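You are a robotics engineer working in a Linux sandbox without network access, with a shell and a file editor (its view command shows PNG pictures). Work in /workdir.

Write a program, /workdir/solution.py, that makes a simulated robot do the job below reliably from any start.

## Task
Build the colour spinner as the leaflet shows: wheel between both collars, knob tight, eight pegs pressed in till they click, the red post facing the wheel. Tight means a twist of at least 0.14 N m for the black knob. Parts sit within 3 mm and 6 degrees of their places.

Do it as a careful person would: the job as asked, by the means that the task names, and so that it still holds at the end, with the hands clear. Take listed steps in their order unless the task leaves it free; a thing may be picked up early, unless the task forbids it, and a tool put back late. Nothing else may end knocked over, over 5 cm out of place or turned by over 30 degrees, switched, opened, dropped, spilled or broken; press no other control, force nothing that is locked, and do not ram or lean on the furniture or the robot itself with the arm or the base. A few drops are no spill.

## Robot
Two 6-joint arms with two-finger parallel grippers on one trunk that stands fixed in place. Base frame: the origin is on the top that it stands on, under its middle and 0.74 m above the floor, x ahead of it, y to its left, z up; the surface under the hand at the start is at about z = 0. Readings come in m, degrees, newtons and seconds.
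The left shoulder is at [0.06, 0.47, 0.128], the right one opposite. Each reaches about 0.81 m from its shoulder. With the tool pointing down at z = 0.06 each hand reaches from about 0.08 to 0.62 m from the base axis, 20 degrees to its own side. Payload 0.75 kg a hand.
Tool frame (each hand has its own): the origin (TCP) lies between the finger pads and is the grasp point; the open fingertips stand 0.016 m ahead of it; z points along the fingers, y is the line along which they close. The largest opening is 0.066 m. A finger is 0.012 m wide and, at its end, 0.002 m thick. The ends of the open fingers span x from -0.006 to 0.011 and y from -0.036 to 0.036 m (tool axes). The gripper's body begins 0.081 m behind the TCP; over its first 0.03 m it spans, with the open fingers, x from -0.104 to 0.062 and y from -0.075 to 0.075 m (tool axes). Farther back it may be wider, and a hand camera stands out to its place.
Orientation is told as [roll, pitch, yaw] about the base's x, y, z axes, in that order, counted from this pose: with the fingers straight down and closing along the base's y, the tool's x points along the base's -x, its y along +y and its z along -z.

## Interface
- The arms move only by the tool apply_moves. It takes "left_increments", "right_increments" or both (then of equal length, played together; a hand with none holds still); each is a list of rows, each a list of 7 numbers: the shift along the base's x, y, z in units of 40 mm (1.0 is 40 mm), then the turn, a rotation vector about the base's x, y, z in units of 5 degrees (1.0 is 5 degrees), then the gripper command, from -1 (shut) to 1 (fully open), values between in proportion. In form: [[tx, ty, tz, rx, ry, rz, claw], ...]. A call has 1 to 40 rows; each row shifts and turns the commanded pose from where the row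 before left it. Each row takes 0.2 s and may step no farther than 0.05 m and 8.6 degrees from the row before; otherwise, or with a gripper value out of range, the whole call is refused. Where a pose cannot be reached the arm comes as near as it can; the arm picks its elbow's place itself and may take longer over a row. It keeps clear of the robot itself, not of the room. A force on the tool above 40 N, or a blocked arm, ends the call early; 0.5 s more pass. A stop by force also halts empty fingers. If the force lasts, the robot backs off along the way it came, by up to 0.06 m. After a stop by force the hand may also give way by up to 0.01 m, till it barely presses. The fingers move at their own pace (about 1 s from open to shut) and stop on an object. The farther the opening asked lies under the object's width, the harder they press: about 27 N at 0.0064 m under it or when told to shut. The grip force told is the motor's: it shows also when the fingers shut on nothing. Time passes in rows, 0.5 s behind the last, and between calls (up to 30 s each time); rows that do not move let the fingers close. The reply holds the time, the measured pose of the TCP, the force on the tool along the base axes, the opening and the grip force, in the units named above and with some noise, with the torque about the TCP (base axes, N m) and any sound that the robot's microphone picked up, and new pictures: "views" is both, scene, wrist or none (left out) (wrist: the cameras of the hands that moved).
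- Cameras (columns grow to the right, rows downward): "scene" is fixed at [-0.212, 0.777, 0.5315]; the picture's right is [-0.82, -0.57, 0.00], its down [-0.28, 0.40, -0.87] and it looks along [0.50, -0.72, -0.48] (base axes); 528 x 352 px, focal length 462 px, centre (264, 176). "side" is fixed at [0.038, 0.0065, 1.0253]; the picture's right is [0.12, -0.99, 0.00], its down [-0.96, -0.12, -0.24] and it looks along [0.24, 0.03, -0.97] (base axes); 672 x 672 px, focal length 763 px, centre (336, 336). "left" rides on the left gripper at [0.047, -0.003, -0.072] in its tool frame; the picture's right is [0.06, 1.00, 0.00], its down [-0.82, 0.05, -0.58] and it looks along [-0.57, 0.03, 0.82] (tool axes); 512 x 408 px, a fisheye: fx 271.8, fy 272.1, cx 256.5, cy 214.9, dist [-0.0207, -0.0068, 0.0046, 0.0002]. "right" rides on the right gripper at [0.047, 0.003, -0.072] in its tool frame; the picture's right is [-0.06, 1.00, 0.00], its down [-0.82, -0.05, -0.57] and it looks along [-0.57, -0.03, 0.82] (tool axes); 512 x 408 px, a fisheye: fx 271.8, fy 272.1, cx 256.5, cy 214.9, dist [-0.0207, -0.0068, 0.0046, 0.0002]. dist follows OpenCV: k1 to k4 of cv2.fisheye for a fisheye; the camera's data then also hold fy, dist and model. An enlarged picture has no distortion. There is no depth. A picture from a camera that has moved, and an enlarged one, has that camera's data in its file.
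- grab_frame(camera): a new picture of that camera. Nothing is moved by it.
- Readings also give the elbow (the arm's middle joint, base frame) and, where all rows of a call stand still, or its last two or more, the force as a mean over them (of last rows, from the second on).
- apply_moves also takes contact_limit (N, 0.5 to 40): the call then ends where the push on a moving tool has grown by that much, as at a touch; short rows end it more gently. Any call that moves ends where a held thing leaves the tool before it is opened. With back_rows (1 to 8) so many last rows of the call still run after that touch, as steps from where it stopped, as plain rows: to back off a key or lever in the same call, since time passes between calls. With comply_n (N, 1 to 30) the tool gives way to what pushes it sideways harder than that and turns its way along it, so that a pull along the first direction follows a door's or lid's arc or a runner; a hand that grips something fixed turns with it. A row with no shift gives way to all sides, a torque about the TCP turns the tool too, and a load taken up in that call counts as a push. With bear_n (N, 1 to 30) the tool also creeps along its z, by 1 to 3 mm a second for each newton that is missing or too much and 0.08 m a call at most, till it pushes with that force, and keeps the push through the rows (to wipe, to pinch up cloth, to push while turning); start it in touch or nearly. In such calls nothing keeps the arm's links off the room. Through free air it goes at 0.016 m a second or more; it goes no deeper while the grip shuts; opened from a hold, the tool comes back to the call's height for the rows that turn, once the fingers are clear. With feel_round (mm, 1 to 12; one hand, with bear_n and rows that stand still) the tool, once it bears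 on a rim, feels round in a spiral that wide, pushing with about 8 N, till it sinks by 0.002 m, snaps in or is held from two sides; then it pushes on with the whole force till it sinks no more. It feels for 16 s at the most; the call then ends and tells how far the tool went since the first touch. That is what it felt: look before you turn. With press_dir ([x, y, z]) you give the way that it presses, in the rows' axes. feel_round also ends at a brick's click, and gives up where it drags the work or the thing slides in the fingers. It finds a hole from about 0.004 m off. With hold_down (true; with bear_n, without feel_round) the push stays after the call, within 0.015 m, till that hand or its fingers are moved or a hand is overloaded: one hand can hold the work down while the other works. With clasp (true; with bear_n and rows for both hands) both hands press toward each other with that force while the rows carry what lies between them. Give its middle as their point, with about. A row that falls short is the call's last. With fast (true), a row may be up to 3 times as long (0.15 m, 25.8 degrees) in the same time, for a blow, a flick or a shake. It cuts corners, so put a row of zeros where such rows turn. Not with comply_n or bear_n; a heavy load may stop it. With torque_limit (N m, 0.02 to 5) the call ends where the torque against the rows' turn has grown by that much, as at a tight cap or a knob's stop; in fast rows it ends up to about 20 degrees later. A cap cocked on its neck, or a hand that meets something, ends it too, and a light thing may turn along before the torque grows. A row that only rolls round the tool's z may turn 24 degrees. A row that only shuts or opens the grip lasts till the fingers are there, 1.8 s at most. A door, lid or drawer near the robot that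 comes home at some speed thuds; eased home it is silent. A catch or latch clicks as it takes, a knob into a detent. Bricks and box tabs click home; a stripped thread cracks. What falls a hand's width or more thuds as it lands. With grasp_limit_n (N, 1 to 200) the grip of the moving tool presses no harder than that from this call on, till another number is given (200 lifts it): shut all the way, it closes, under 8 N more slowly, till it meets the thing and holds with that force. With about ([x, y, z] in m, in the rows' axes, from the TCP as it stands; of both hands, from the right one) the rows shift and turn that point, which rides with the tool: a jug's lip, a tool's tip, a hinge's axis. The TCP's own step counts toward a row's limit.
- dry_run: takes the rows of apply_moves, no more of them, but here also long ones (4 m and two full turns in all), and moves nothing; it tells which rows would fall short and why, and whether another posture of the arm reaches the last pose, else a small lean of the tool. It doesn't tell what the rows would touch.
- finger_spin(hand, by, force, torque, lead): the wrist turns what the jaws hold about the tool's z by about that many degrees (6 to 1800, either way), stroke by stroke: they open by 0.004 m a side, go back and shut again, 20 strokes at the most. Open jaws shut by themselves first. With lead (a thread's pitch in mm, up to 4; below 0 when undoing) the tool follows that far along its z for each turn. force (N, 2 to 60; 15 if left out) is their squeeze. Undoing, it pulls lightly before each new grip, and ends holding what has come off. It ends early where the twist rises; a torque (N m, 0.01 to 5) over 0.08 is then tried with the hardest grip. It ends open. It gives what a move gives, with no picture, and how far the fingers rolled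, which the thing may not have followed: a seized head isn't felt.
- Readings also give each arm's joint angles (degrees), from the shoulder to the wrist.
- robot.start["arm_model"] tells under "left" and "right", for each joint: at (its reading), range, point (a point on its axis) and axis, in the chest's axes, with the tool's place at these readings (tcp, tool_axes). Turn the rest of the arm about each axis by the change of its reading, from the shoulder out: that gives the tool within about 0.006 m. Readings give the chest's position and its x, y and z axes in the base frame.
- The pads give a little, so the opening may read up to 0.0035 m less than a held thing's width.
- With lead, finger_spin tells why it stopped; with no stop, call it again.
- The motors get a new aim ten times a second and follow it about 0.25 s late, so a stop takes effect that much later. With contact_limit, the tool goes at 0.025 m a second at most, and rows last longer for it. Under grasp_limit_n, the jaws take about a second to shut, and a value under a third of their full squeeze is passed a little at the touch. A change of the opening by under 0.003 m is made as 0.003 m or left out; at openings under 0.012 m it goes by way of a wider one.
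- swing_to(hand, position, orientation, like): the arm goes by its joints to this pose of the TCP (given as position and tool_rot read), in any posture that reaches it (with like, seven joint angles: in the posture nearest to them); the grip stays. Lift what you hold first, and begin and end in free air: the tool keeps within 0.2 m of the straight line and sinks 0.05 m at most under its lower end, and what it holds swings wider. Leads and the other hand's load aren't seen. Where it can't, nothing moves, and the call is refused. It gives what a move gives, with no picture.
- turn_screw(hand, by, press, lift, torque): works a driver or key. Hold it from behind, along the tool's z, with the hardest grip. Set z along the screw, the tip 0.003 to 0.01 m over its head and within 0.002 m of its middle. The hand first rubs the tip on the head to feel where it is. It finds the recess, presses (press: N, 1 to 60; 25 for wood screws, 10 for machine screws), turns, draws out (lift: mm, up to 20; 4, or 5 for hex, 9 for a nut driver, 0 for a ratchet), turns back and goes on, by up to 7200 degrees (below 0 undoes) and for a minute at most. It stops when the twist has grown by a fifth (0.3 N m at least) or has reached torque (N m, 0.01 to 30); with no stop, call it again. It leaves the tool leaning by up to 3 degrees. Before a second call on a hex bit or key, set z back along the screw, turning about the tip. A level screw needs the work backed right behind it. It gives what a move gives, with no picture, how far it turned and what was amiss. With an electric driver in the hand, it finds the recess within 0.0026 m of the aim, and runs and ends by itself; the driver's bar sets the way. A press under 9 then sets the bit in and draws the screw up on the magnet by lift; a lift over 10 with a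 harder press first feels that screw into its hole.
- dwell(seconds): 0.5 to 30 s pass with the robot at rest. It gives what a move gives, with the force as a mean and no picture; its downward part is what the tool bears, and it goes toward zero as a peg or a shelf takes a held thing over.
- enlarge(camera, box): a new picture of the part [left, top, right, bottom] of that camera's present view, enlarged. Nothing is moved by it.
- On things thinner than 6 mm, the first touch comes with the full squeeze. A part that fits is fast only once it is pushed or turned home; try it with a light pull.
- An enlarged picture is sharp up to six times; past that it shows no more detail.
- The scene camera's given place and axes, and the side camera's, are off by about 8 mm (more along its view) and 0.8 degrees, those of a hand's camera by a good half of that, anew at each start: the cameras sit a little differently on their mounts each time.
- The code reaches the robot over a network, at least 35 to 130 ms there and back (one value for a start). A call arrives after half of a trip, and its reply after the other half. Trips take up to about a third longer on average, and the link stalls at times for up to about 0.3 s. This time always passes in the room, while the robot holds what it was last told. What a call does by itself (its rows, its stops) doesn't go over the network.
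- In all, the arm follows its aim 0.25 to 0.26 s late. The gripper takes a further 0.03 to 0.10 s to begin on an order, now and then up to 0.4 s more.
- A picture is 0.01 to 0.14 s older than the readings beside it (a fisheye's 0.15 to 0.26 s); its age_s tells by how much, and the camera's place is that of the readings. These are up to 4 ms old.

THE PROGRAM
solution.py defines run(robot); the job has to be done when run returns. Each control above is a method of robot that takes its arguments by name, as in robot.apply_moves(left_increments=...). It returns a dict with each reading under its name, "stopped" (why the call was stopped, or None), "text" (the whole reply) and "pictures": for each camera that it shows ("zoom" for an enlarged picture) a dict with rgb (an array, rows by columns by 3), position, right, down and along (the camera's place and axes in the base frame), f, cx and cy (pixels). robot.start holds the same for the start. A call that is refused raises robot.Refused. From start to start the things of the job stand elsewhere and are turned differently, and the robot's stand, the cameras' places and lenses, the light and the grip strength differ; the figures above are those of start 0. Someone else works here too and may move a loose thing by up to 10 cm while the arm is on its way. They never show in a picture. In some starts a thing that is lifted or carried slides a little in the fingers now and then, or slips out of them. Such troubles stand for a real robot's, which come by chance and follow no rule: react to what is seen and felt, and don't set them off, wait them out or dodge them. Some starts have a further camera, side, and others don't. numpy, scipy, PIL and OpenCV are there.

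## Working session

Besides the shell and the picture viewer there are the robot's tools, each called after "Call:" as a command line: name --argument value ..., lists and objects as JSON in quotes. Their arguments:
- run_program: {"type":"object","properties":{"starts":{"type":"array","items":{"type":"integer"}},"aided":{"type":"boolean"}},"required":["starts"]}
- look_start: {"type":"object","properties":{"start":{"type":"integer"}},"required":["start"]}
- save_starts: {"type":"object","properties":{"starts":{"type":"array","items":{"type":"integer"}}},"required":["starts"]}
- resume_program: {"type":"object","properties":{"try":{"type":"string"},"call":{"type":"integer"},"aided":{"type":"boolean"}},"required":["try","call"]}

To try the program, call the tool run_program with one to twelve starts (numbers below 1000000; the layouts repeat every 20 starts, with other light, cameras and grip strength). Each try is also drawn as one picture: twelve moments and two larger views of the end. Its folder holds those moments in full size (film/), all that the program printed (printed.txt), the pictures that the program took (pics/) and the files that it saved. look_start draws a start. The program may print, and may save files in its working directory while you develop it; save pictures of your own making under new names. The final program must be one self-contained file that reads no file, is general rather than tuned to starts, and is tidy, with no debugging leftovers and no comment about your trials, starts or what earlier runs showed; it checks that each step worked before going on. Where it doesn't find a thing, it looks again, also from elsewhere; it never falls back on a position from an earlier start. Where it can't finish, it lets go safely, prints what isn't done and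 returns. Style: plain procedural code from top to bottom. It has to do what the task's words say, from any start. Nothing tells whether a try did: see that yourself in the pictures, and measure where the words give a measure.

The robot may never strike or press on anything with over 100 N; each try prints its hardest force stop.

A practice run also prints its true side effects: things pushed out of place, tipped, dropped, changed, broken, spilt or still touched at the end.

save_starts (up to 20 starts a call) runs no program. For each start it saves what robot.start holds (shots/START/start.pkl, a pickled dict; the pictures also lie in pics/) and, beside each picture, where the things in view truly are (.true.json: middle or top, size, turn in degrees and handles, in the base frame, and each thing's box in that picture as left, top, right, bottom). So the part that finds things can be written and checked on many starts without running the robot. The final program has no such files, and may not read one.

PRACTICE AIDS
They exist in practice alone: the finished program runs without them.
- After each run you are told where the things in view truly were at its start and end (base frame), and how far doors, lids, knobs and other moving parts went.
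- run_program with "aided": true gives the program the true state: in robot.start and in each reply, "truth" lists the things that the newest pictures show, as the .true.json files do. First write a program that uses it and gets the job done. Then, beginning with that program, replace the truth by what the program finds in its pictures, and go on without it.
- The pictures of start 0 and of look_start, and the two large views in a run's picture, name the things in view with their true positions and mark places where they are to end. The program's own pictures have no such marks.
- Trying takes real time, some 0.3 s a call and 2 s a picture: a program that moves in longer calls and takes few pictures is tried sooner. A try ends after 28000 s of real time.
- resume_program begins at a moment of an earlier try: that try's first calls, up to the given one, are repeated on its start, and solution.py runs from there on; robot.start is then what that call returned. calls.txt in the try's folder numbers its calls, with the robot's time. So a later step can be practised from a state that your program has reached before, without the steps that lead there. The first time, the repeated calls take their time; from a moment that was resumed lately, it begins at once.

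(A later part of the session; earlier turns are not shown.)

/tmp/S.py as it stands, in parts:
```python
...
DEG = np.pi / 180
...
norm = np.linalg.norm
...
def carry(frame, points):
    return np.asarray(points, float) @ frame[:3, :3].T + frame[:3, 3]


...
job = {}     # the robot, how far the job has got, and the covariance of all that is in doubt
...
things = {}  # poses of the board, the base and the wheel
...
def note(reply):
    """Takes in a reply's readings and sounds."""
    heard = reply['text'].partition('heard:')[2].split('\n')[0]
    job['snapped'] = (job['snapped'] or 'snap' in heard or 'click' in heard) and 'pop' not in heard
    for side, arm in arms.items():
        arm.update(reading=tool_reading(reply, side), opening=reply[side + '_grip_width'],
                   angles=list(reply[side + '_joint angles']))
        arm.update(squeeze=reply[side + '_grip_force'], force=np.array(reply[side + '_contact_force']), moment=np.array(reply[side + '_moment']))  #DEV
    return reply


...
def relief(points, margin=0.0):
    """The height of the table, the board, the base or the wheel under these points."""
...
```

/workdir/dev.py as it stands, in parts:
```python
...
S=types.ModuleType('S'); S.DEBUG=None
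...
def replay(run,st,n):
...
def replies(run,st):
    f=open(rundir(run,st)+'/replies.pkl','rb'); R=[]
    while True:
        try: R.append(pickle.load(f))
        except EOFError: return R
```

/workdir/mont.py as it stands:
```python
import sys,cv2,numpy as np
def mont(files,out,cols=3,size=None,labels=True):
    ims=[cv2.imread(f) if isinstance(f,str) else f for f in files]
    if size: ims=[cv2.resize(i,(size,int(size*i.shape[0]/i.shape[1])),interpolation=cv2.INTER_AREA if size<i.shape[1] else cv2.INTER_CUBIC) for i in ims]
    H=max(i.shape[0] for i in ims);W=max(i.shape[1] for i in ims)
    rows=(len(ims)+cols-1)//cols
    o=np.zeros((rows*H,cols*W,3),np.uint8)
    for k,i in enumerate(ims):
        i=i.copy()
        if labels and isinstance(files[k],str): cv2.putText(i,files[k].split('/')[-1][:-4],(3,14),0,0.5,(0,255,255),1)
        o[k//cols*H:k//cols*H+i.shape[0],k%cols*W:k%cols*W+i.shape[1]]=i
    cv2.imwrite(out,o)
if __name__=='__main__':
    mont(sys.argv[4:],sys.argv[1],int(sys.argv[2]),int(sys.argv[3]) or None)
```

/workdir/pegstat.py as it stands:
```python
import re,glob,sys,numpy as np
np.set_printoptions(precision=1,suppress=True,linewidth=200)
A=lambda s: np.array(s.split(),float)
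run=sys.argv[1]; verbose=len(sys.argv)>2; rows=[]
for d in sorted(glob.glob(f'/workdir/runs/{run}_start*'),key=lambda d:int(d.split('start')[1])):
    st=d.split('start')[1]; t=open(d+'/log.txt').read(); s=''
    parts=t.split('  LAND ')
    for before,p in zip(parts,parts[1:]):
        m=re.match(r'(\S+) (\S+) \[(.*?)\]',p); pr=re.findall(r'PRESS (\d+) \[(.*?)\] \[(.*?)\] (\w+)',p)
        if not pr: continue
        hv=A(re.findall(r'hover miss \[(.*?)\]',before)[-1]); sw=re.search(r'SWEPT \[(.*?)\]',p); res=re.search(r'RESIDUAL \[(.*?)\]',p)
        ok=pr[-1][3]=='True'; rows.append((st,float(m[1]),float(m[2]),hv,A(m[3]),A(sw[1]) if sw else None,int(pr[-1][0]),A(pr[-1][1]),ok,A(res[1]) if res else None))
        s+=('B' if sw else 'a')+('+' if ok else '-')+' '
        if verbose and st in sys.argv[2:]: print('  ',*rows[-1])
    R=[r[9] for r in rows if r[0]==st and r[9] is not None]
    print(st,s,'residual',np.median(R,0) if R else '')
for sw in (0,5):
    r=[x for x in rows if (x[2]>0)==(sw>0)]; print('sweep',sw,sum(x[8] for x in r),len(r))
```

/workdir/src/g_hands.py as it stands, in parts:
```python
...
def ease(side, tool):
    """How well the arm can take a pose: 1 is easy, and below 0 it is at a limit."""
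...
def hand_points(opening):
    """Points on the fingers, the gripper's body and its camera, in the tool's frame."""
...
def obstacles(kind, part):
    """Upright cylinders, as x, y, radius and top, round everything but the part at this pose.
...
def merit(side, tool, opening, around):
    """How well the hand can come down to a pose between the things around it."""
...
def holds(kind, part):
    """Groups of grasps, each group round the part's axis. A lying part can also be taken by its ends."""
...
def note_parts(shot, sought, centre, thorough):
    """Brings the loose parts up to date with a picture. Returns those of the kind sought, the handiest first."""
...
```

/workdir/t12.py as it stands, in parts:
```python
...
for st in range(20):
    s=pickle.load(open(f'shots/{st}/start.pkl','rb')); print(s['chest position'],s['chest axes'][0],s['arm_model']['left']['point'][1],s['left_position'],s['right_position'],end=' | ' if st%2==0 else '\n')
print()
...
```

View /workdir/runs/026_start102/film.png

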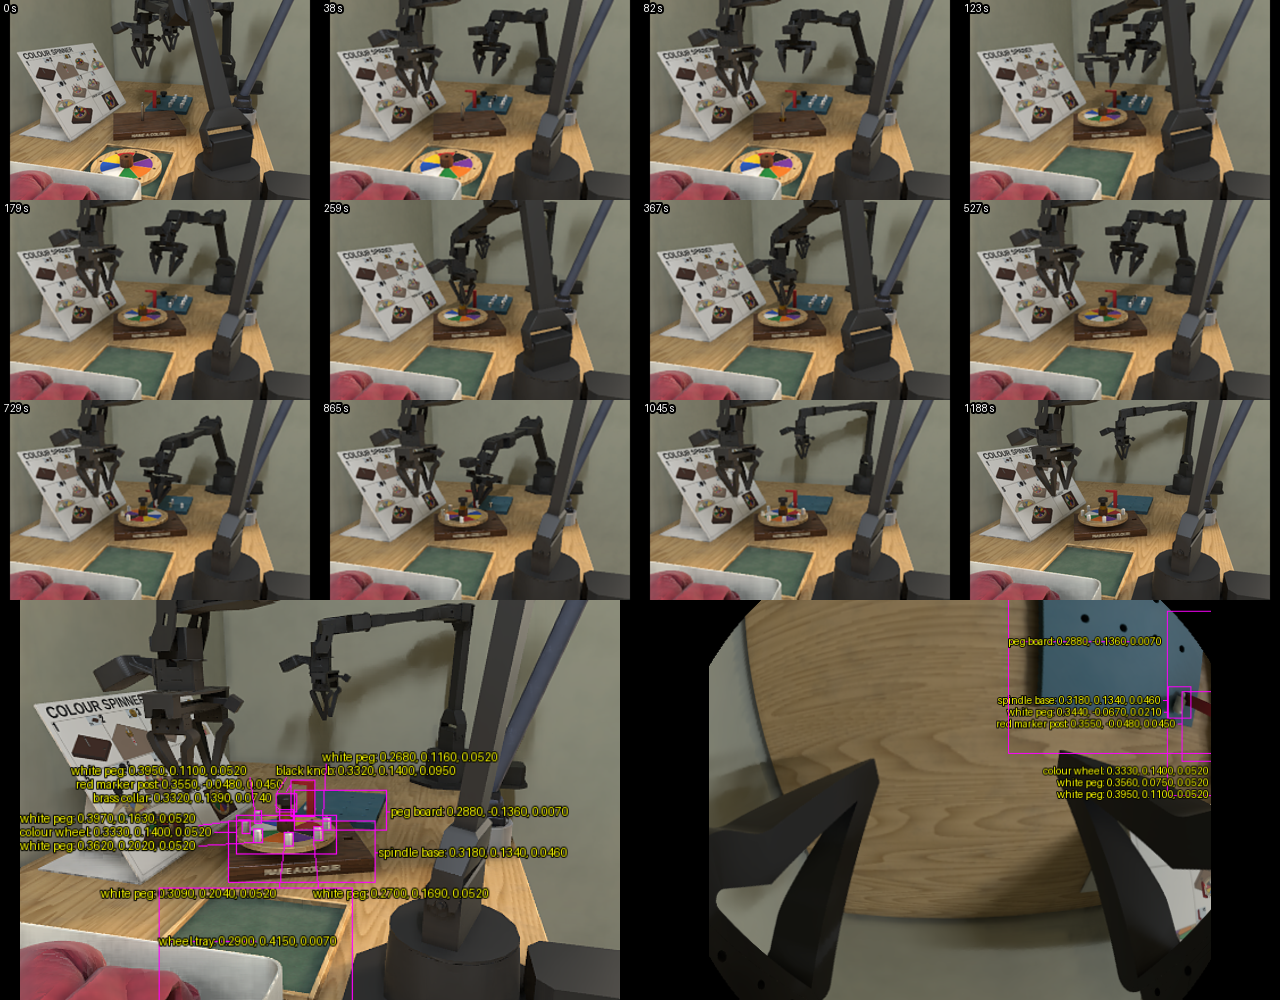

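```bash
cd /workdir; cat > t48.py <<'E'
from dev import *
R=replies(26,102)
for n,name,k,cmd,r in R[-32:-12]:
    print(n,name,r['right_position'],r['right_elbow'],r['right_joint angles'],(r['stopped'] or '')[:40])
# range of elbows in all good runs
import glob
for side in ('left','right'):
    E=[];Q=[]
    for d in glob.glob('runs/02[346]_start*'):
        if d.endswith('026_start102'): continue
        for n,name,k,cmd,r in replies(int(d[5:8]),int(d.split('start')[1])):
            if side+'_elbow' in r: E.append(r[side+'_elbow']);Q.append(r[side+'_joint angles'])
    E=np.array(E);Q=np.array(Q)
    print(side,np.percentile(E,[0,0.1,1,10,50,100],axis=0)*1000,np.percentile(Q,[0,0.1,1,50,99,99.9,100],axis=0),sep='\n')
E
python3 t48.py | cut -c1-200
```

```text
369 apply_moves [0.1827, -0.0927, 0.236] [0.0901, -0.384, 0.4201] [71.1, 6.1, 0.0, 80.9, 1.8, 91.2, 69.6] 
370 apply_moves [0.3688, -0.316, 0.1959] [0.0991, -0.4518, 0.4309] [25.5, -3.2, 0.0, 99.9, 1.8, 82.1, 24.3] 
371 apply_moves [0.3695, -0.3158, 0.1962] [0.0991, -0.451, 0.4312] [25.5, -3.1, 0.0, 99.8, 1.8, 82.1, 24.2] 
372 apply_moves [0.3704, -0.3157, 0.1968] [0.0991, -0.451, 0.4312] [25.4, -3.0, 0.0, 99.6, 1.8, 82.1, 24.2] 
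373 apply_moves [0.3706, -0.3156, 0.197] [0.0999, -0.4511, 0.4309] [25.4, -3.0, 0.0, 99.5, 1.8, 82.1, 24.2] 
374 apply_moves [0.3468, -0.2942, 0.2361] [0.0872, -0.454, 0.4321] [30.5, -5.3, 0.0, 94.6, 1.7, 89.4, 29.2] 
375 apply_moves [0.1856, -0.3988, 0.1876] [-0.1221, -0.4701, 0.3739] [0.1, -47.7, 0.0, 137.6, 20.7, 87.9, -91.5] 
376 apply_moves [0.1779, -0.3528, 0.1785] [-0.086, -0.523, 0.3919] [19.9, -41.7, 0.0, 136.7, 20.7, 83.3, -61.6] stopped in row 5 (right hand): the arm w
377 apply_moves [0.1778, -0.3529, 0.1785] [-0.086, -0.523, 0.3919] [19.9, -41.7, 0.0, 136.7, 20.7, 83.3, -61.6] 
378 apply_moves [0.1779, -0.3526, 0.1785] [-0.086, -0.5231, 0.3913] [19.9, -41.8, 0.0, 136.8, 20.8, 83.2, -61.6] 
379 swing_to [0.1746, -0.3541, 0.1822] [-0.086, -0.5231, 0.3913] [19.8, -41.8, 0.0, 136.1, 20.7, 85.0, -61.3] 
380 apply_moves [0.1852, -0.3508, 0.1848] [-0.0792, -0.5228, 0.395] [20.7, -40.4, 0.0, 134.6, 19.8, 83.4, -56.9] stopped in row 2 (right hand): the arm w
381 apply_moves [0.1844, -0.3509, 0.1854] [-0.0799, -0.5232, 0.395] [20.6, -40.5, 0.0, 134.7, 20.0, 83.5, -57.0] 
382 apply_moves [0.1842, -0.3509, 0.1852] [-0.0799, -0.5232, 0.395] [20.6, -40.6, 0.0, 134.7, 20.0, 83.5, -57.0] 
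383 swing_to [0.1808, -0.3525, 0.1886] [-0.0799, -0.5232, 0.395] [20.6, -40.6, 0.0, 134.0, 19.9, 85.4, -56.7] 
384 apply_moves [0.1909, -0.3486, 0.191] [-0.0728, -0.5219, 0.3979] [21.5, -39.2, 0.0, 132.7, 19.1, 83.7, -52.2] stopped in row 3 (right hand): the arm w
385 apply_moves [0.1906, -0.3489, 0.191] [-0.074, -0.522, 0.3981] [21.4, -39.2, 0.0, 132.8, 19.2, 83.8, -52.3] 
386 apply_moves [0.1904, -0.349, 0.1909] [-0.074, -0.522, 0.3981] [21.4, -39.2, 0.0, 132.8, 19.2, 83.8, -52.3] 
387 swing_to [0.187, -0.3503, 0.1945] [-0.074, -0.522, 0.3981] [21.4, -39.2, 0.0, 132.1, 19.0, 85.6, -52.0] 
388 apply_moves [0.1982, -0.3442, 0.1951] [-0.0639, -0.522, 0.403] [22.9, -37.3, 0.0, 130.8, 18.3, 83.4, -46.6] stopped in row 3 (right hand): the arm w
left
[[-125.    220.9   286.  ]
 [-121.1   229.9   296.96]
 [  40.1   277.2   326.  ]
 [  74.    357.    400.  ]
 [  79.    464.1   433.  ]
 [ 258.1   512.9   434.2 ]]
[[  -0.1   -48.4     0.     14.1   -37.6    22.5  -145.7 ]
 [   0.3   -47.6     0.     23.33  -30.47   25.02 -145.4 ]
 [  12.21  -15.56    0.     47.62  -12.89   50.   -142.4 ]
 [  17.1    -7.6     0.    104.6     0.2    83.     14.9 ]
 [  69.4    38.4     0.    132.39    8.39  110.3   141.3 ]
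 [  74.1    45.2     0.    139.84   24.6   123.7   143.8 ]
 [  76.     47.6     0.    143.4    26.2   125.8   147.3 ]]
right
[[-124.   -497.8   278.  ]
 [  47.8  -477.9   283.93]
 [  74.91 -455.2   293.9 ]
 [  93.9  -453.7   314.1 ]
 [ 120.   -354.1   401.1 ]
 [ 262.1  -213.9   434.2 ]]
[[  -0.7   -48.3     0.     20.4   -47.6    24.5  -155.2 ]
 [  23.7   -13.9     0.     32.15  -40.6    27.13 -145.27]
 [  23.9    -6.49    0.     45.7   -24.49   35.   -132.87]
 [  62.4    15.4     0.     86.7     0.4    69.4     6.  ]
 [  73.4    46.      0.    131.9    37.4    98.59   95.68]
 [  74.6    48.1     0.    136.64   53.1   108.4   139.27]
 [  75.1    49.4     0.    148.8    59.    115.    139.6 ]]
```

```bash
cd /workdir; ls runs/026_start102/film | head -20; python3 - <<'E'
import cv2,glob
from mont import mont
fs=[f'/workdir/shots/{s}/pics/000_scene.png' for s in (0,2,5,7,10,14,17,19)]
import numpy as np
ims=[cv2.resize(cv2.imread(f),(396,264)) for f in fs]
cv2.imwrite('/workdir/v/a.png',np.vstack([np.hstack(ims[:4]),np.hstack(ims[4:])]))
E
```

```text
00_0s.png
01_38s.png
02_82s.png
03_123s.png
04_179s.png
05_259s.png
06_367s.png
07_527s.png
08_729s.png
09_865s.png
10_1045s.png
11_1188s.png
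```

View /workdir/v/a.png

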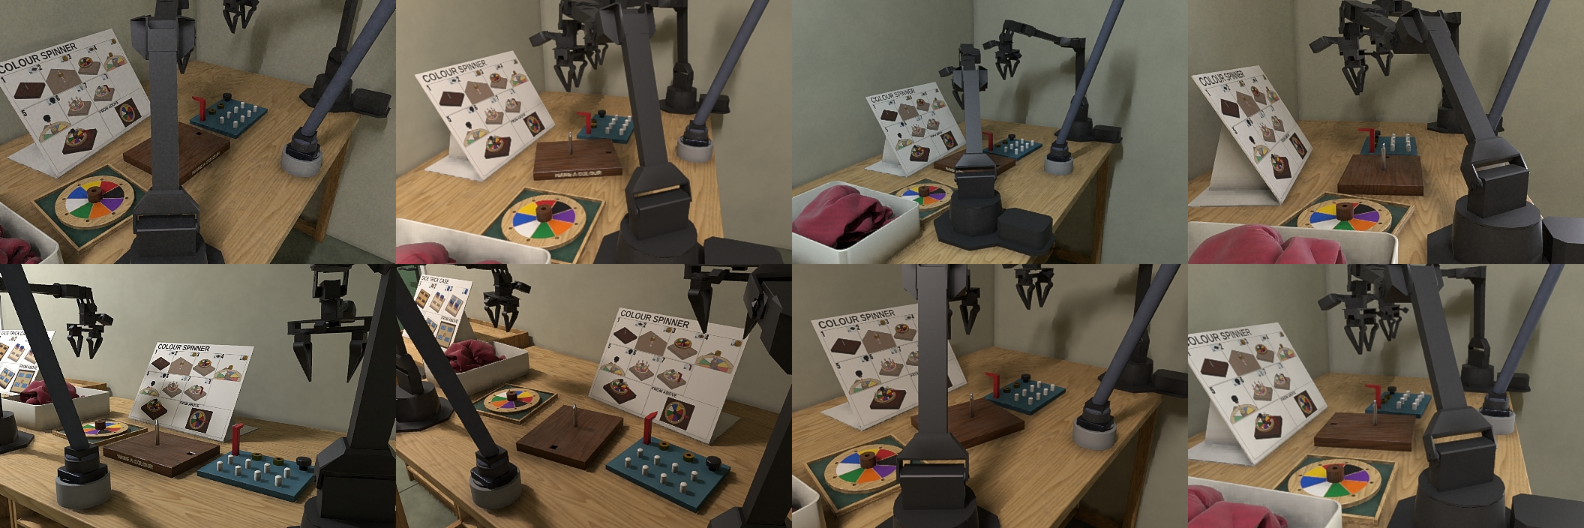

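```bash
cd /workdir; for s in 13 101 116 0; do echo "=== $s"; grep -av "^  move" runs/026_start$s/log.txt | grep -av "^   peg \|^sectors\|^SHOT" | grep -a -B6 -A34 "TROUBLE\|STOP.*force" | cut -c1-170 | head -110; done 2>&1 | head -230
```

```text
=== 13
see board 0.76 66 [-0.1  0.   0. ] [-0.  -0.  -0.1] at [ 286.4 -133.4   -0.1] -90.2 err [-0.3  0.  -0.1  0.6  0.8  4.4]
   refit peg [228.8 -65.6  14. ] [ 0. -0.  1.] 0.94
   pick miss [-0.4 -1.6  0.6]
   held peg 1.00 [ 0.1 -0.1 -0. ] [ 0.3 -0.1 -0. ] in tool [ 5.2 -0.1 18.8] world [229.7 -65.9  42.8] [ 0.3 -0.1]
   putting 0.80
STOP stopped in row 5 (right hand): the held thing left the tool; the commanded pose is now the measured one stopped in row 5 (right hand): the held thing left the tool; 
TROUBLE the right arm was stopped
see wheel 0.91 137 [-0.2 -0.  -0.1] [-0.  -0.   0.1] at [285.1 133.7  35.8] -111.2 err [-0.3  0.  -0.1  0.6  0.8  4.4]
see board 0.95 225 [ 0.3 -0.5 -0.1] [ 0.  -0.   0.1] at [ 286.  -133.7   -0.1] -90.1 err [-0.3  0.  -0.1  0.6  0.8  4.4]
   spot peg [275.1 -68.   29.8] [0. 0. 1.] 18 0.83 col 1.00
   spot peg [203.2 -84.8   6.5] [-0.9  0.4  0. ] 154 0.78 col 1.00
   spot post [334.8 -48.3  52. ] [ 0. -0.  1.] -0 0.72 col 1.00
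   spot peg [276.9 -66.6  22.1] [0. 0. 1.] -0 0.92 col 0.92
   spot peg [276.7 -66.2  22.2] [0. 0. 1.] -0 0.85 col 0.92
PICK peg right lean 15 spin 60 yaw 60 merit 0.99  [0. 0. 1.]
see board 0.58 49 [ 0.5  0.5 -0.1] [ 0. -0.  0.] at [ 286.4 -134.2   -0.1] -90.1 err [-0.3  0.  -0.1  0.6  0.8  4.4]
   refit peg [276.7 -66.4  14.2] [-0.  0.  1.] 0.96
see board 0.67 48 [-0.   0.4  0.1] [-0.  0.  0.] at [ 286.8 -134.1   -0.1] -90.1 err [-0.3  0.  -0.1  0.6  0.8  4.4]
   refit peg [277.  -66.2  14.1] [0. 0. 1.] 0.79
   pick miss [0.8 0.5 0.2]
   held peg 0.83 [0.2 0.3 0.1] [ 0.8 -0.6  0. ] in tool [ 4.5 -0.1 19.6] world [275.6 -65.2  43.8] [-0.3 -0.6]
   putting 0.99
   held peg 1.00 [-0.2 -0.5  0.2] [-0.8  0.4 -0. ] in tool [ 5.  -0.1 19.2] world [259.8  68.8 128.9] [0.3 0.8]
see wheel 0.93 105 [ 0.   0.2 -0.1] [ 0.   0.  -0.2] at [285.3 133.6  35.7] -111.4 err [-0.3  0.  -0.1  0.6  0.8  4.4]
   held peg 0.92 [ 0.2  0.3 -0.2] [ 0.1 -0.1 -0. ] in tool [ 4.7 -0.1 19.5] world [260.7  69.4  64.8] [ 0.1 -0.4]
see wheel 0.97 73 [-0.1 -0.1  0. ] [ 0.  -0.1 -0.5] at [285.2 133.7  35.8] -111.4 err [-0.3  0.  -0.1  0.6  0.8  4.4]
   hover miss [ 0.5 -0.7  0.6]
   held peg 0.92 [ 0.1  0.  -0.2] [-0.6  0.3 -0. ] in tool [ 4.7 -0.2 19.7] world [260.8  68.9  64.5] [0.2 0.7]
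see wheel 0.99 68 [ 0.  -0.1  0. ] [ 0.  -0.1  0. ] at [285.2 133.8  35.8] -111.4 err [-0.3  0.  -0.1  0.6  0.8  4.4]
   hover miss [ 0.  -1.   0.2]
   held peg 0.96 [ 0.1  0.1 -0.1] [-0.1 -0.  -0. ] in tool [ 4.6 -0.2 19.8] world [260.6  69.3  64.4] [-0.1 -0. ]
see wheel 0.99 71 [-0.1  0.1 -0. ] [ 0.  -0.  -0.1] at [285.3 133.8  35.8] -111.5 err [-0.3  0.  -0.1  0.6  0.8  4.4]
   hover miss [ 0.2 -0.6  0.1]
  LAND 0.6 0 [ 0.1 -0.9  6.4] [0.3 0.  1.9]
  PRESS 4 [-0.1 -0.7  2.9] [-1.2 -2.3  8.7] False
  PRESS 8 [ 0.1 -0.8  1.6] [-0.4 -1.7 12.2] False
  PRESS 12 [ 0.2 -0.5 -2.3] [ 0.3  0.9 13.9] True
SNAP [0. 0.]
CHECK 12 call 345
see wheel 0.89 117 [-0.5 -0.2  0.5] [0.  0.3 0.5] at [285.2 134.2  36.1] -110.0 err [-0.3  0.  -0.1  0.6  0.8  4.4]
TURN right 44.569830147237866 15
=== 101
   spot knob [236.2  74.6  64.7] [0. 0. 1.] 15 0.92 col 1.00
   spot peg [273.2 -65.6  22. ] [0. 0. 1.] 0 1.00 col 1.00
   spot peg [225.  -66.   21.9] [0. 0. 1.] -0 0.96 col 0.92
PICK knob left lean 0.0 spin 285 yaw -60 merit 0.99  [0. 0. 1.]
see wheel 0.83 137 [ 0.3 -0.8 -0.2] [-0.1 -0.1  0.6] at [232.7 130.4  36.1] 161.8 err [-0.6  0.4 -0.7  2.   1.3 -5. ]
   refit knob [238.   73.8  46.4] [ 0. -0.  1.] 0.00
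TROUBLE the knob is not where it was
see wheel 0.97 279 [-0.2  0.4 -0.1] [ 0.   0.  -0.1] at [232.8 130.   36.1] 161.7 err [-0.6  0.4 -0.7  2.   1.3 -5. ]
   seated knob [-0.3  0.2  0.1] 0.00 0.06
see wheel 0.97 279 [-0.1 -0.  -0.1] [ 0.   0.  -0.1] at [232.9 130.   36. ] 161.7 err [-0.6  0.4 -0.7  2.   1.3 -5. ]
   spot knob [236.2  75.   64.5] [0. 0. 1.] 15 0.96 col 1.00
   spot peg [225.  -65.3  21.9] [0. 0. 1.] -0 1.00 col 0.83
   spot peg [273.1 -65.   22. ] [0. 0. 1.] 0 1.00 col 0.96
   spot knob [236.5  75.4  64.4] [0. 0. 1.] 13 0.77 col 1.00
PICK knob left lean 0.0 spin 270 yaw -75 merit 0.98  [0. 0. 1.]
see wheel 0.81 137 [-0.  -0.1  0. ] [-0.1 -0.  -0. ] at [232.9 130.1  36. ] 161.6 err [-0.6  0.4 -0.7  2.   1.3 -5. ]
   refit knob [236.6  75.5  46.5] [-0. -0.  1.] 0.79
lost wheel 0.5486725663716814 62
   refit knob [236.2  75.5  46.4] [-0. -0.  1.] 0.79
   pick miss [ 1.  -0.1 -0.3]
   held knob 0.80 [-0.1 -0.3 -0.7] [ 0.2 -0.1 -0.8] in tool [-1.5  0.  21.3] world [237.1  75.7  76. ] [-0.1 -0.7]
   putting 0.99
   held knob 0.83 [ 0.   0.1 -0. ] [ 0.2 -0.   0.3] in tool [-1.4  0.1 21.3] world [233.2 130.  119.2] [ 0.2 -0.2]
see wheel 1.00 176 [0.2 0.5 0.2] [ 0.  -0.  -0.5] at [232.5 129.7  36.1] 161.7 err [-0.6  0.4 -0.7  2.   1.3 -5. ]
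   held knob 0.93 [-0.  -0.2  0. ] [-0.9 -0.  -0.1] in tool [-1.6  0.1 21.3] world [233.8 129.   97.7] [-0.4  1. ]
see wheel 0.97 156 [-0.2 -0.3 -0.1] [ 0.1  0.1 -0.1] at [232.8 129.9  36.1] 161.6 err [-0.6  0.4 -0.7  2.   1.3 -5. ]
   hover miss [ 1.3  0.6 -0.4]
   held knob 0.83 [0.  0.1 0.1] [-0.2  0.  -0.6] in tool [-1.5  0.1 21.1] world [232.7 130.5  99. ] [-0.   0.3]
see wheel 0.99 165 [ 0.1  0.3 -0. ] [ 0.1  0.1 -0.5] at [232.6 129.7  36.1] 161.6 err [-0.6  0.4 -0.7  2.   1.3 -5. ]
   hover miss [-0.5  0.5  0.9]
STOP stopped in row 12 (left hand): the torque grew by the amount asked; the commanded pose is now the measured one stopped in row 12 (left hand): the torque grew by the 
  STROKE 8 [0.51, 0.55] [233.8 130.3 105. ]
   TRUTH spindle base [0.248, 0.132, 0.046] 11.0 0
   TRUTH black knob [0.234, 0.129, 0.095] -45.0 0
see wheel 1.00 288 [ 0.4 -0.7 -0.1] [-0.1 -0.  -0.1] at [232.4 130.5  36. ] 161.5 err [-0.6  0.4 -0.7  2.   1.3 -5. ]
   seated knob [-0.5 -0.4  1. ] 0.79 1.00
CHECK 5 call 162
see wheel 0.97 247 [-0.6 -0.2  0.1] [ 0.  -0.1 -0.1] at [232.9 130.5  36.1] 161.9 err [ 0.2  0.  -0.2  0.3 -0.4 -1.8]
see board 0.78 193 [-0.   0.5 -0.1] [ 0.  0. -0.] at [ 284.9 -131.5    0. ] -89.0 err [ 0.2  0.  -0.2  0.3 -0.4 -1.8]
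   spot peg [ 227.7 -200.4   21.9] [0. 0. 1.] 0 1.00 col 1.00
   spot peg [ 275.9 -199.5   22. ] [0. 0. 1.] -0 1.00 col 1.00
--
see board 0.86 98 [-1.2  0.2 -0.1] [0.  0.  0.2] at [ 284.6 -131.2    0. ] -88.8 err [ 0.2  0.  -0.2  0.3 -0.4 -1.7]
   refit peg [ 276.1 -199.4   14.1] [-0. -0.  1.] 0.94
see board 0.76 73 [ 0.7 -0.1  0.2] [-0.  -0.   0.1] at [ 284.5 -131.8    0. ] -88.7 err [ 0.2  0.  -0.2  0.3 -0.4 -1.7]
   refit peg [ 276.  -199.5   14.4] [0. 0. 1.] 0.92
   pick miss [0.2 1.5 0.6]
STOP stopped in row 11 (right hand): the held thing left the tool; the commanded pose is now the measured one stopped in row 11 (right hand): the held thing left the tool
TROUBLE the right arm was stopped
see wheel 0.95 218 [-0.3 -0.  -0.1] [ 0.   0.1 -0. ] at [233.5 130.   36.3] -155.6 err [ 0.2  0.  -0.3  0.3 -0.4 -1.7]
see board 0.91 233 [ 0.1 -0.7 -0.1] [ 0.   0.  -0.4] at [ 283.9 -131.9    0. ] -89.0 err [ 0.2  0.  -0.2  0.3 -0.4 -1.7]
   spot peg [ 225.9 -155.6   21.9] [0. 0. 1.] 0 1.00 col 1.00
   spot peg [ 273.5 -109.6   22. ] [0. 0. 1.] 0 1.00 col 1.00
   spot peg [ 274.2 -199.5   22. ] [0. 0. 1.] -0 0.95 col 1.00
   spot peg [ 274.4 -154.9   22. ] [0. 0. 1.] -0 0.91 col 1.00
   spot peg [272.8 -64.6  22. ] [0. 0. 1.] 0 0.85 col 1.00
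   spot peg [ 225.3 -110.3   21.9] [0. 0. 1.] 0 0.83 col 1.00
   spot peg [225.2 -67.4  30. ] [0. 0. 1.] -0 0.81 col 1.00
   spot post [331.9 -44.6  52.2] [-0. -0.  1.] 2 0.92 col 1.00
   spot peg [ 274.6 -199.6   22.1] [0. 0. 1.] -0 0.96 col 1.00
PICK peg right lean 10 spin 60 yaw 60 merit 0.95  [0. 0. 1.]
see board 0.73 93 [-1.2  0.4 -0.2] [ 0.   0.  -0.1] at [ 284.2 -130.8   -0. ] -89.1 err [ 0.2  0.  -0.2  0.3 -0.4 -1.7]
   refit peg [ 274.9 -199.3   14.1] [-0. -0.  1.] 0.92
see board 0.72 79 [ 0.2  0.2 -0.1] [ 0.  0. -0.] at [ 284.4 -131.    -0. ] -89.1 err [ 0.2  0.  -0.2  0.3 -0.4 -1.7]
   refit peg [ 274.9 -199.5   14.3] [-0. -0.  1.] 0.88
   pick miss [1.  0.1 0.5]
   held peg 1.00 [ 0.  -0.2  0.3] [-0.   0.1  0. ] in tool [ 4.3 -0.1 19.5] world [ 275.2 -200.8   44.1] [0.1 0.3]
   putting 0.95
   held peg 0.89 [ 0.3  0.4 -0.6] [ 1.3 -0.7  0. ] in tool [ 4.  -0.1 20.2] world [205.5  67.3 127. ] [ 0.6 -1.6]
see wheel 0.98 130 [-0.1  0.1 -0. ] [-0. -0.  0.] at [233.5 129.9  36.3] -155.6 err [ 0.2  0.  -0.2  0.3 -0.4 -1.7]
   held peg 0.84 [ 0.1 -0.1 -0. ] [ 0.1 -0.1  0. ] in tool [ 4.  -0.2 20.2] world [209.1  66.   65.2] [ 0.2 -0.4]
see wheel 0.95 82 [-0.   0.1  0.2] [-0.1 -0.1 -0. ] at [233.6 129.9  36.4] -155.6 err [ 0.2  0.  -0.3  0.3 -0.4 -1.7]
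   hover miss [ 1.1 -0.   0.2]
   held peg 0.89 [-0.1  0.   0.1] [ 0. -0.  0.] in tool [ 4.  -0.2 20.2] world [208.   65.4  66.1] [ 0.1 -0.2]
see wheel 0.95 83 [ 0.2 -0.   0. ] [-0.  -0.   0.1] at [233.4 129.8  36.4] -155.6 err [ 0.2  0.  -0.3  0.3 -0.4 -1.7]
   hover miss [0.7 1.  1.2]
   held peg 0.85 [-0.   0.  -0.2] [-0.6  0.4  0. ] in tool [ 4.  -0.2 20.3] world [208.8  65.1  65. ] [0.4 0.6]
see wheel 0.95 80 [-0.2 -0.2 -0. ] [-0.  0. -0.] at [233.4 130.   36.4] -155.6 err [ 0.2  0.  -0.3  0.3 -0.4 -1.7]
   hover miss [0.  0.3 0.1]
  LAND 0.6 0 [-0.3 -0.7  6. ] [0.6 0.7 3.5]
  PRESS 4 [ 0.1 -1.1  5.5] [-0.3 -1.2 14.7] False
  PRESS 8 [-0.1 -1.7  5.4] [-1.  -1.8 18.1] False
   held peg 1.00 [ 0.   0.2 -0.2] [0.1 0.  0. ] in tool [ 3.8 -0.1 20.5] world [208.4  64.6  63.5] [ 0.4 -0. ]
=== 116
   spot peg [ 236.7 -155.3   22.4] [0. 0. 1.] 0 0.75 col 1.00
   spot peg [ 284.7 -110.3   22.6] [0. 0. 1.] 0 0.75 col 1.00
   spot post [344.1 -46.2  52.9] [-0. -0.  1.] 1 0.83 col 0.95
PICK knob right lean 15 spin 30 yaw 29 merit 0.95 relay [0. 0. 1.]
see board 0.75 80 [-0.6  0.1  0.3] [ 0.  0. -0.] at [ 294.9 -132.2    0.7] -90.0 err [-0.2  0.  -0.5  0.8 -0.8 -0.3]
   refit knob [ 330.1 -212.5   14.6] [-0.  0.  1.] 0.46
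TROUBLE the knob is not where it was
see wheel 1.00 286 [ 0.2 -0.2 -0. ] [ 0.  0. -0.] at [254.  127.4  35.7] -11.1 err [-0.6 -0.  -0.3  1.3 -1.5  3.3]
   seated knob [-0.2  0.2 -0.1] 0.00 0.00
see board 0.92 247 [ 0.4 -0.1 -0.1] [0. 0. 0.] at [ 294.7 -132.6    0.7] -90.0 err [-0.2  0.  -0.5  0.9 -0.8 -0.3]
   spot knob [ 329.6 -212.8   32.6] [0. 0. 1.] 19 0.92 col 0.90
   spot peg [ 236.6 -200.2   22.3] [0. 0. 1.] 0 1.00 col 1.00
   spot peg [ 284.7 -200.3   22.5] [0. 0. 1.] 0 1.00 col 1.00
   spot peg [ 236.6 -155.2   22.4] [0. 0. 1.] 0 1.00 col 1.00
   spot peg [284.7 -65.2  22.7] [0. 0. 1.] -0 1.00 col 0.71
   spot peg [ 284.6 -155.2   22.6] [0. 0. 1.] -0 0.90 col 1.00
   spot peg [236.6 -65.1  22.5] [0. 0. 1.] -0 0.83 col 0.71
   spot peg [ 236.5 -110.    22.4] [0. 0. 1.] -0 0.77 col 1.00
   spot peg [ 284.5 -110.1   22.6] [0. 0. 1.] 0 0.67 col 1.00
   spot post [343.7 -46.3  53. ] [-0. -0.  1.] 1 0.85 col 0.91
   spot knob [ 329.8 -212.9   32.7] [0. 0. 1.] 19 0.82 col 0.56
PICK knob right lean 15 spin 15 yaw 34 merit 0.96 relay [0. 0. 1.]
see board 0.79 84 [0.2 0.3 0.1] [-0. -0. -0.] at [ 294.9 -132.8    0.7] -90.0 err [-0.2  0.  -0.5  0.8 -0.8 -0.3]
   refit knob [ 329.9 -213.2   14.7] [0. 0. 1.] 0.80
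see board 0.69 44 [-0.  -0.2  0.1] [-0. -0.  0.] at [ 294.8 -132.7    0.7] -90.0 err [-0.2  0.  -0.5  0.8 -0.8 -0.3]
   refit knob [ 330.2 -212.5   14.5] [0. 0. 1.] 0.67
   pick miss [ 0.7 -0.3 -0.2]
   held knob 0.95 [ 0.6 -0.2 -0. ] [ 0.2 -0.7  0.3] in tool [ 2.1 -0.3 19.9] world [ 330.8 -213.6   45.1] [-0.4 -0.3]
   putting 0.97
   held knob 0.92 [ 0. -0. -0.] [-0.  -0.2 -0.3] in tool [ 2.1 -0.3 19.9] world [262.8  73.9 120.5] [ 0.1 -0.2]
see wheel 0.99 168 [-0.5 -0.8  0.1] [-0.  -0.1  0. ] at [253.3 126.6  35.8] -11.1 err [-0.2  0.  -0.5  0.8 -0.8 -0.3]
   held knob 0.97 [-0.   0.1 -0. ] [-0.2 -0.1 -0.8] in tool [ 2.1 -0.2 19.9] world [263.1  74.6  58.4] [-0.2 -0.1]
see wheel 0.92 132 [0.1 0.2 0.4] [ 0.1 -0.1 -0.1] at [253.5 126.8  36. ] -11.2 err [-0.2  0.  -0.5  0.8 -0.8 -0.3]
   hover miss [ 0.5  1.1 -0.2]
see wheel 0.97 277 [ 0.3  0.7 -0.3] [-0.1  0.1  0.2] at [253.9 127.4  35.8] -11.0 err [-0.6 -0.  -0.3  1.3 -1.5  3.3]
   spot knob [263.   74.3  64.2] [0. 0. 1.] -11 0.90 col 0.90
   spot peg [237.2 -64.9  22.5] [0. 0. 1.] -0 1.00 col 1.00
PICK knob left lean 0.0 spin 300 yaw -71 merit 0.99  [0. 0. 1.]
see wheel 0.92 159 [0.1 0.4 0.2] [ 0. -0.  0.] at [254.1 127.6  35.9] -11.0 err [-0.6  0.  -0.4  1.3 -1.5  3.3]
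   refit knob [263.3  74.9  46.3] [-0. -0.  1.] 0.90
see wheel 0.71 85 [-0.1 -0.1  0.2] [0.1 0.  0. ] at [254.1 127.5  36. ] -11.0 err [-0.6  0.  -0.4  1.3 -1.5  3.3]
=== 0
see base 0.86 96 [ 0.5 -0.   0.1] [ 0.  -0.   0.1] at [295.9 136.9  -0.4] -92.1 err [ 2.  -0.1  0.6 -4.4 -3.2  2.7]
   hover miss [-1.1  1.2 -0.3]
   held wheel 0.89 [-0.1 -0.1 -0.3] [-0.  -0.  -0.1] in tool [-0.2 -0.8 29.4] world [295.7 152.3  97.3] [-0.1 -0.2]
see base 0.85 94 [ 0.3 -0.1  0.2] [ 0. -0.  0.] at [295.7 136.5  -0.4] -92.1 err [ 2.  -0.1  0.6 -4.4 -3.2  2.7]
   hover miss [-1.   0.1 -0.3]
  BEAR 127.0 [300.3 150.1 102. ] part [299.5 149.5  72.6] [ 0.8 -0.3  0.9] the left tool went since the first touch: [0.0035, -0.0004, -0.0077] | stopped in row 5 (left h
STOP stopped in row 9 (left hand): the force on the tool passed its limit at 45 N (the readings are from after the stop); the commanded pose is now the measured one stopp
  BEAR 141.8 [298.8 152.1  63.9] part [297.9 151.5  34.5] [-0.7  1.1  0.7] the left tool went since the first touch: [-0.0015, 0.0015, -0.0367] | stopped in row 5 (left h
see base 0.91 182 [-1.9  0.7 -0.2] [-0.   0.  -0.3] at [296.5 138.   -0.5] -92.3 err [ 0.7  0.1 -0.3 -2.   0.1 -5.5]
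see wheel 1.00 288 [-0.8  2.1 -0.1] [ 0.   0.2 -4.3] at [297.2 153.4  35.6] -50.4 err [ 0.7  0.1 -0.3 -2.   0.  -5.5]
CHECK 3 call 52
see wheel 0.96 251 [ 0.  -0.3  0.3] [0.  0.2 0.3] at [296.9 152.6  35.8] -50.1 err [ 2.  -0.1  0.6 -4.4 -3.2  2.7]
   seated collar [ 0.5 -0.2  0.4] 0.00 0.00
see board 0.93 250 [ 0.7 -0.   0.1] [0.  0.  0.1] at [ 293.2 -135.6   -1.2] -89.1 err [ 2.  -0.1  0.6 -4.5 -3.2  2.7]
   spot collar [ 343.2 -104.9   20.8] [0. 0. 1.] -0 0.93 col 1.00
   spot knob [ 316.8 -205.2   30.7] [0. 0. 1.] 23 0.79 col 0.96
   spot peg [ 236.4 -204.4   20.9] [0. 0. 1.] -0 1.00 col 1.00
   spot peg [ 284.6 -203.7   20.7] [0. 0. 1.] -0 1.00 col 1.00
   spot peg [ 235.5 -159.3   20.9] [0. 0. 1.] 0 1.00 col 1.00
   spot peg [ 234.8 -113.9   20.9] [0. 0. 1.] 0 1.00 col 1.00
   spot peg [ 283.8 -158.4   20.7] [0. 0. 1.] -0 0.90 col 1.00
   spot peg [ 283.  -113.3   20.8] [0. 0. 1.] -0 0.81 col 1.00
   spot peg [282.3 -68.   20.7] [0. 0. 1.] -0 0.79 col 1.00
   spot peg [234.3 -69.   20.9] [0. 0. 1.] 0 0.77 col 1.00
   spot post [341.  -48.8  50.6] [0. 0. 1.] 3 0.76 col 1.00
PICK collar right lean 35 spin 15 yaw 15 merit 0.77  [0. 0. 1.]
see board 0.89 72 [-0.   0.   0.1] [-0.   0.  -0.1] at [ 293.3 -135.6   -1.2] -89.1 err [ 2.  -0.1  0.6 -4.5 -3.2  2.7]
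   refit collar [ 343.2 -105.    13. ] [0. 0. 1.] 0.99
see board 0.90 62 [ 0.2 -0.2  0.3] [-0.  0.  0.] at [ 293.1 -135.8   -1.2] -89.1 err [ 2.  -0.1  0.6 -4.4 -3.2  2.7]
   refit collar [ 343.2 -105.2   13.1] [ 0. -0.  1.] 0.91
   pick miss [-1.9 -1.1 -1.1]
see board 0.93 64 [-0.3  0.3  0.3] [-0.  0. -0.] at [ 293.5 -135.5   -1.1] -89.1 err [ 2.  -0.1  0.6 -4.4 -3.2  2.7]
   refit collar [ 343.4 -104.9   13.2] [ 0. -0.  1.] 0.86
   pick miss [ 0.1  0.3 -0.3]
   held collar 1.00 [-0.2 -0.1 -0.2] [-0. -0. -0.] in tool [ 9.3 -0.  20.6] world [ 345.7 -105.3   44.1] [-0.4  0.1]
   putting 0.98
   held collar 0.96 [-0.6 -0.2  0.1] [ 0.   0.1 -0. ] in tool [ 9.8 -0.1 20.2] world [295.6 151.5 118.4] [0.1 0.1]
see wheel 0.98 161 [ 0.1 -0.   0.1] [-0.   0.1 -0.1] at [296.9 152.5  35.8] -50.1 err [ 2.  -0.1  0.6 -4.4 -3.2  2.6]
   held collar 0.95 [ 0.2  0.1 -0.1] [-0.  -0.1 -0. ] in tool [ 9.7 -0.  20.3] world [296.7 152.3  96.2] [0.  0.1]
see wheel 0.93 161 [ 0.3  0.2 -0.1] [ 0.   0.  -0.1] at [297.3 152.4  35.7] -50.2 err [ 2.  -0.1  0.6 -4.4 -3.2  2.6]
   hover miss [-0.2  0.6 -1.2]
```

```bash
cd /workdir; grep -av "^  move" runs/026_start13/log.txt | sed -n '/CHECK 12/,/CHECK 13/p' | grep -av "^   peg \|^sectors\|^see" | cut -c1-170 | head -70; python3 pegstat.py 026 | tail -12 | cut -c1-200
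```

```text
CHECK 12 call 345
SHOT 146 right
TURN right 44.569830147237866 15
SHOT 147 right
SHOT 148 right
SHOT 149 right
   spot post [334.7 -48.1  52. ] [ 0. -0.  1.] -0 0.72 col 1.00
   spot peg [202.8 -84.5   6.5] [-0.9  0.4  0. ] 154 0.78 col 1.00
   spot peg [267.9 -20.2  20.4] [1.  0.2 0. ] 10 0.55 col 0.25
   spot peg [467.3 -61.5   6.5] [-0.6 -0.8  0. ] -126 0.44 col 0.81
   spot post [334.7 -48.1  52. ] [ 0. -0.  1.] -0 0.72 col 1.00
SHOT 150 right
SHOT 151 right
SHOT 152 left
   spot post [337.2 -47.3  52.1] [ 0. -0.  1.] -2 1.00 col 1.00
   spot post [337.2 -47.3  52.1] [ 0. -0.  1.] -2 1.00 col 1.00
SHOT 153 right
   spot post [335.9 -47.6  52. ] [ 0. -0.  1.] -1 0.79 col 1.00
   spot post [335.9 -47.6  52. ] [ 0. -0.  1.] -1 0.79 col 1.00
SHOT 154 right
   spot post [335.9 -47.   52. ] [ 0. -0.  1.] 1 0.96 col 0.94
   spot peg [205.2 -86.9  20.4] [-0.9  0.4  0. ] 158 0.85 col 1.00
   spot post [335.9 -47.   52. ] [ 0. -0.  1.] 1 0.96 col 0.94
SHOT 155 right
   spot peg [205.9 -87.1  20.5] [-0.9  0.4  0. ] 154 0.85 col 1.00
PICK peg right lean 85 spin 0 yaw -202 merit 0.34 relay [-0.9  0.4  0. ]
SHOT 156 right
   refit peg [213.  -90.8  20.4] [-0.9  0.4  0. ] 0.90
SHOT 157 right
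lost board 0.5294117647058824 54
   refit peg [213.4 -90.7  20.7] [-0.9  0.4  0. ] 0.82
   pick miss [-0.9  0.2  0.6]
SHOT 158 right
   held peg 0.89 [-0.4  0.1 -0.7] [ 0.2 -0.   0. ] in tool [12.7  0.1 12.8] world [212.3 -91.1  52.2] [-51.6  24.9]
   putting 0.83
SHOT 159 right
   held peg 0.98 [1.4 0.  0.2] [0.1 1.3 0. ] in tool [12.4  0.1 14.1] world [ 323.9 -146.7  124.8] [ 28.3 -49.8]
SHOT 160 right
   held peg 1.00 [-0.6 -0.1 -0.1] [ 0.4 -0.1  0. ] in tool [12.5  0.  13.6] world [ 321.9 -146.4   32.2] [ 28.2 -49.9]
   hover miss [-0.8 -0.2 -0.1]
SHOT 161 right
   spot post [335.  -48.1  52. ] [ 0. -0.  1.] 0 0.72 col 1.00
   spot peg [ 327.2 -154.9   20.3] [ 0.5 -0.9  0. ] -59 0.96 col 1.00
   spot peg [ 475.8 -144.    16. ] [0. 0. 1.] -0 0.47 col 1.00
   spot peg [ 495.4 -145.5   16. ] [0. 0. 1.] -0 0.31 col 1.00
   spot post [335.  -48.1  52. ] [ 0. -0.  1.] 0 0.72 col 1.00
SHOT 162 right
   spot peg [ 327.2 -154.3   20.7] [ 0.5 -0.9  0. ] -60 0.88 col 1.00
PICK peg right lean 45 spin 0 yaw -59 merit 0.33  [ 0.5 -0.9  0. ]
SHOT 163 right
   refit peg [ 323.2 -147.3   20.6] [ 0.5 -0.9  0. ] 0.89
SHOT 164 right
   refit peg [ 322.9 -147.2   20.7] [ 0.5 -0.9 -0. ] 0.69
   pick miss [ 0.3 -0.1 -0.3]
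SHOT 165 right
   held peg 0.97 [-0.9 -0.1  0.3] [-0.1  0.9  0. ] in tool [ 9.1 -0.1 17.7] world [ 322.7 -147.8   52.3] [ 28.7 -49.6]
   putting 0.21
SHOT 166 right
   held peg 0.95 [-0.2  0.   0.3] [ 0.   0.2 -0. ] in tool [ 9.  -0.1 17.3] world [256.9  69.7 127.1] [-0.6  0.4]
SHOT 167 right
   held peg 0.97 [-0.3  0.   0.1] [ 0.   0.1 -0. ] in tool [ 9.1 -0.1 17. ] world [257.1  69.7  64.2] [0.1 0.1]
   hover miss [-1.5  0.6 -0.2]
SHOT 168 right
   held peg 0.95 [ 0.1 -0.  -0. ] [ 0.  -0.1 -0. ] in tool [ 9.1 -0.1 17.1] world [257.2  70.6  63.9] [-0.2 -0.1]
   hover miss [-0.5 -0.1 -0.3]
  LAND 0.6 0 [-0.9 -1.6  7.2] [-0.3 -0.8  2.9]
  PRESS 4 [-0.6 -3.2  6.6] [-2.  -4.  11.5] False
  PRESS 8 [-0.9 -3.3  6.4] [-2.1 -1.7 16.6] False
SHOT 169 right
   held peg 0.97 [-0.1  0.   0. ] [ 0.1  0.1 -0. ] in tool [ 9.1 -0.  17.1] world [257.9  71.9  65. ] [-0.5 -0.1]
15 a+ a+ a+ a+ a+ a+ a+ a+  residual 
18 a+ a- a+ a- a- a+ a- a+ a- a+ a+ a+ a- a- a- a+  residual 
101 a- a+ a- a+ a- a+ a+ a+ a+ a+ a+  residual 
102 a+ a+ a+ a- a+ a- a+ a- a- a+ a- a- a+  residual 
103 a+ a- a+ a- a+ a+ a+ a+ a- a+ a- a+  residual 
104 a+ a+ a+ a+ a+ a+ a- a+ a+  residual 
108 a+ a+ a+ a+ a+ a+ a+ a- a+  residual 
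110 a+ a+ a+ a+ a+ a+ a+ a+  residual 
111 a+ a- a+ a+ a- a+ a+ a+ a- a- a+ a+  residual 
116 a+ a+ a+ a+ a+ a+ a+ a+  residual 
sweep 0 95 131
sweep 5 0 0
```

```bash
cd /workdir; cat > t49.py <<'E'
from fake import *
S.LOG=lambda *a:0
sh=replay(26,102,152); S.DEBUG=None
parts=S.note_parts(sh,'peg',S.things['board'][:3,3],True); part=parts[0]
print(part, S.job['loose']['post'])
around=S.obstacles('peg',part); print(around*1000)
out=[]
for g in S.holds('peg',part):
  for w in g:
    for side in S.arms:
        tool=part@w['hold']
        if abs(tool[2,1])<.2 and tool[2,2]<-.69:
            pts=carry(tool,S.hand_points(w['opening'])); beside=norm(pts[:,None,:2]-around[:,:2],axis=2)-around[:,2]; rooms=np.maximum(beside,pts[:,2:]-around[:,3]).min(0)
            out.append((S.merit(side,tool,w['opening'],around),side,w['lean'] and w['lean']/DEG,tool[:3,2],S.ease(side,tool),rooms.min()*1000,rooms.argmin(),(pts[:,2]-S.relief(pts,.002)).min()*1000))
for o in sorted(out,key=lambda o:-o[0])[:14]: print(o)
E
python3 t49.py | cut -c1-220 | sed 's/np.float64//g'
```

```text
[[ 0.    0.24  0.97  0.33]
 [-0.    0.97 -0.24 -0.07]
 [-1.    0.    0.    0.02]
 [ 0.    0.    0.    1.  ]] [array([[ 1.  , -0.01, -0.  ,  0.33],
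       [ 0.01,  1.  , -0.  , -0.05],
       [ 0.  ,  0.  ,  1.  ,  0.01],
       [ 0.  ,  0.  ,  0.  ,  1.  ]])]
[[   0.      0.     60.   1000.  ]
 [ 328.08  138.1    16.    108.  ]
 [ 266.37  -18.7    11.57   12.94]
 [ 253.2   -20.89    5.16    9.75]
 [ 332.43  -50.05    9.42   86.76]
 [ 353.32  -49.93   22.14   86.81]
 [ 262.83  114.69    6.53   66.5 ]
 [ 262.85  114.66    3.31   46.51]
 [ 265.34  167.67    6.53   66.39]
 [ 265.36  167.64    3.31   46.4 ]
 [ 304.58  203.35    6.53   66.39]
 [ 304.6   203.33    3.31   46.4 ]
 [ 357.56  200.84    6.53   66.51]
 [ 357.58  200.82    3.31   46.52]
 [ 393.24  161.6     6.53   66.67]
 [ 393.27  161.58    3.31   46.68]
 [ 390.73  108.62    6.53   66.79]
 [ 390.76  108.6     3.31   46.8 ]
 [ 351.49   72.94    6.53   66.79]
 [ 351.52   72.91    3.31   46.8 ]]
((-0.4745366483418745), 'right', None, array([ 0.06,  0.25, -0.97]), (0.9347596378179626), (-3.2743702892786968), np.int64(5), (2.7041628861997364))
((-0.647667544851107), 'right', None, array([ 0.06,  0.25, -0.97]), (0.7616287413087318), (-3.2743702892787105), np.int64(5), (2.704162886199733))
((-0.9171493352481639), 'right', None, array([-0.,  0., -1.]), (0.9644547936335658), (-7.052368460953608), np.int64(5), (3.913072677435009))
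((-0.9860861823851619), 'right', None, array([ 0.12,  0.48, -0.87]), (0.4335776260411248), (-3.357310467410293), np.int64(5), (1.7480091679739092))
((-1.1982048635689293), 'right', None, array([ 0.12,  0.48, -0.87]), (0.22145894485735745), (-3.357310467410293), np.int64(5), (1.7480091679739092))
((-1.2124593723104362), 'left', None, array([-0.12, -0.48, -0.87]), (0.8376938615095536), (-8.40122587055992), np.int64(5), (1.7480091679739092))
((-1.2443859362142544), 'right', None, array([-0., -0., -1.]), (0.49735634694282077), (-5.917969369135513), np.int64(5), (3.9130726774350055))
((-1.2806009727699759), 'right', None, array([-0.06, -0.25, -0.97]), (0.9633082681999625), (-8.311910304647354), np.int64(5), (2.7041628861997364))
((-1.3424726012302997), 'left', None, array([-0.12, -0.48, -0.87]), (0.7581694981150198), (-8.79845597085018), np.int64(5), (1.7480091679739092))
((-1.3521622920629373), 'left', None, array([-0.17, -0.69, -0.71]), (0.7402814544735411), (-8.739549972291828), np.int64(5), (1.109771818535896))
((-1.6548853766503), 'right', None, array([-0.06, -0.25, -0.97]), (0.30052735258867225), (-7.643301833911778), np.int64(5), (2.7041628861997293))
((-1.7383829284528445), 'right', None, array([ 0.17,  0.69, -0.71]), (-0.34651832326738774), (-3.1349168414836552), np.int64(5), (1.1097718185358996))
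((-2.1367824863373555), 'left', None, array([-0.06, -0.25, -0.97]), (0.636447560263291), (-7.643301833911778), np.int64(5), (2.7041628861997293))
((-2.141997383201397), 'left', None, array([-0.06, -0.25, -0.97]), (0.7449613490200533), (-8.311910304647354), np.int64(5), (2.7041628861997364))
```

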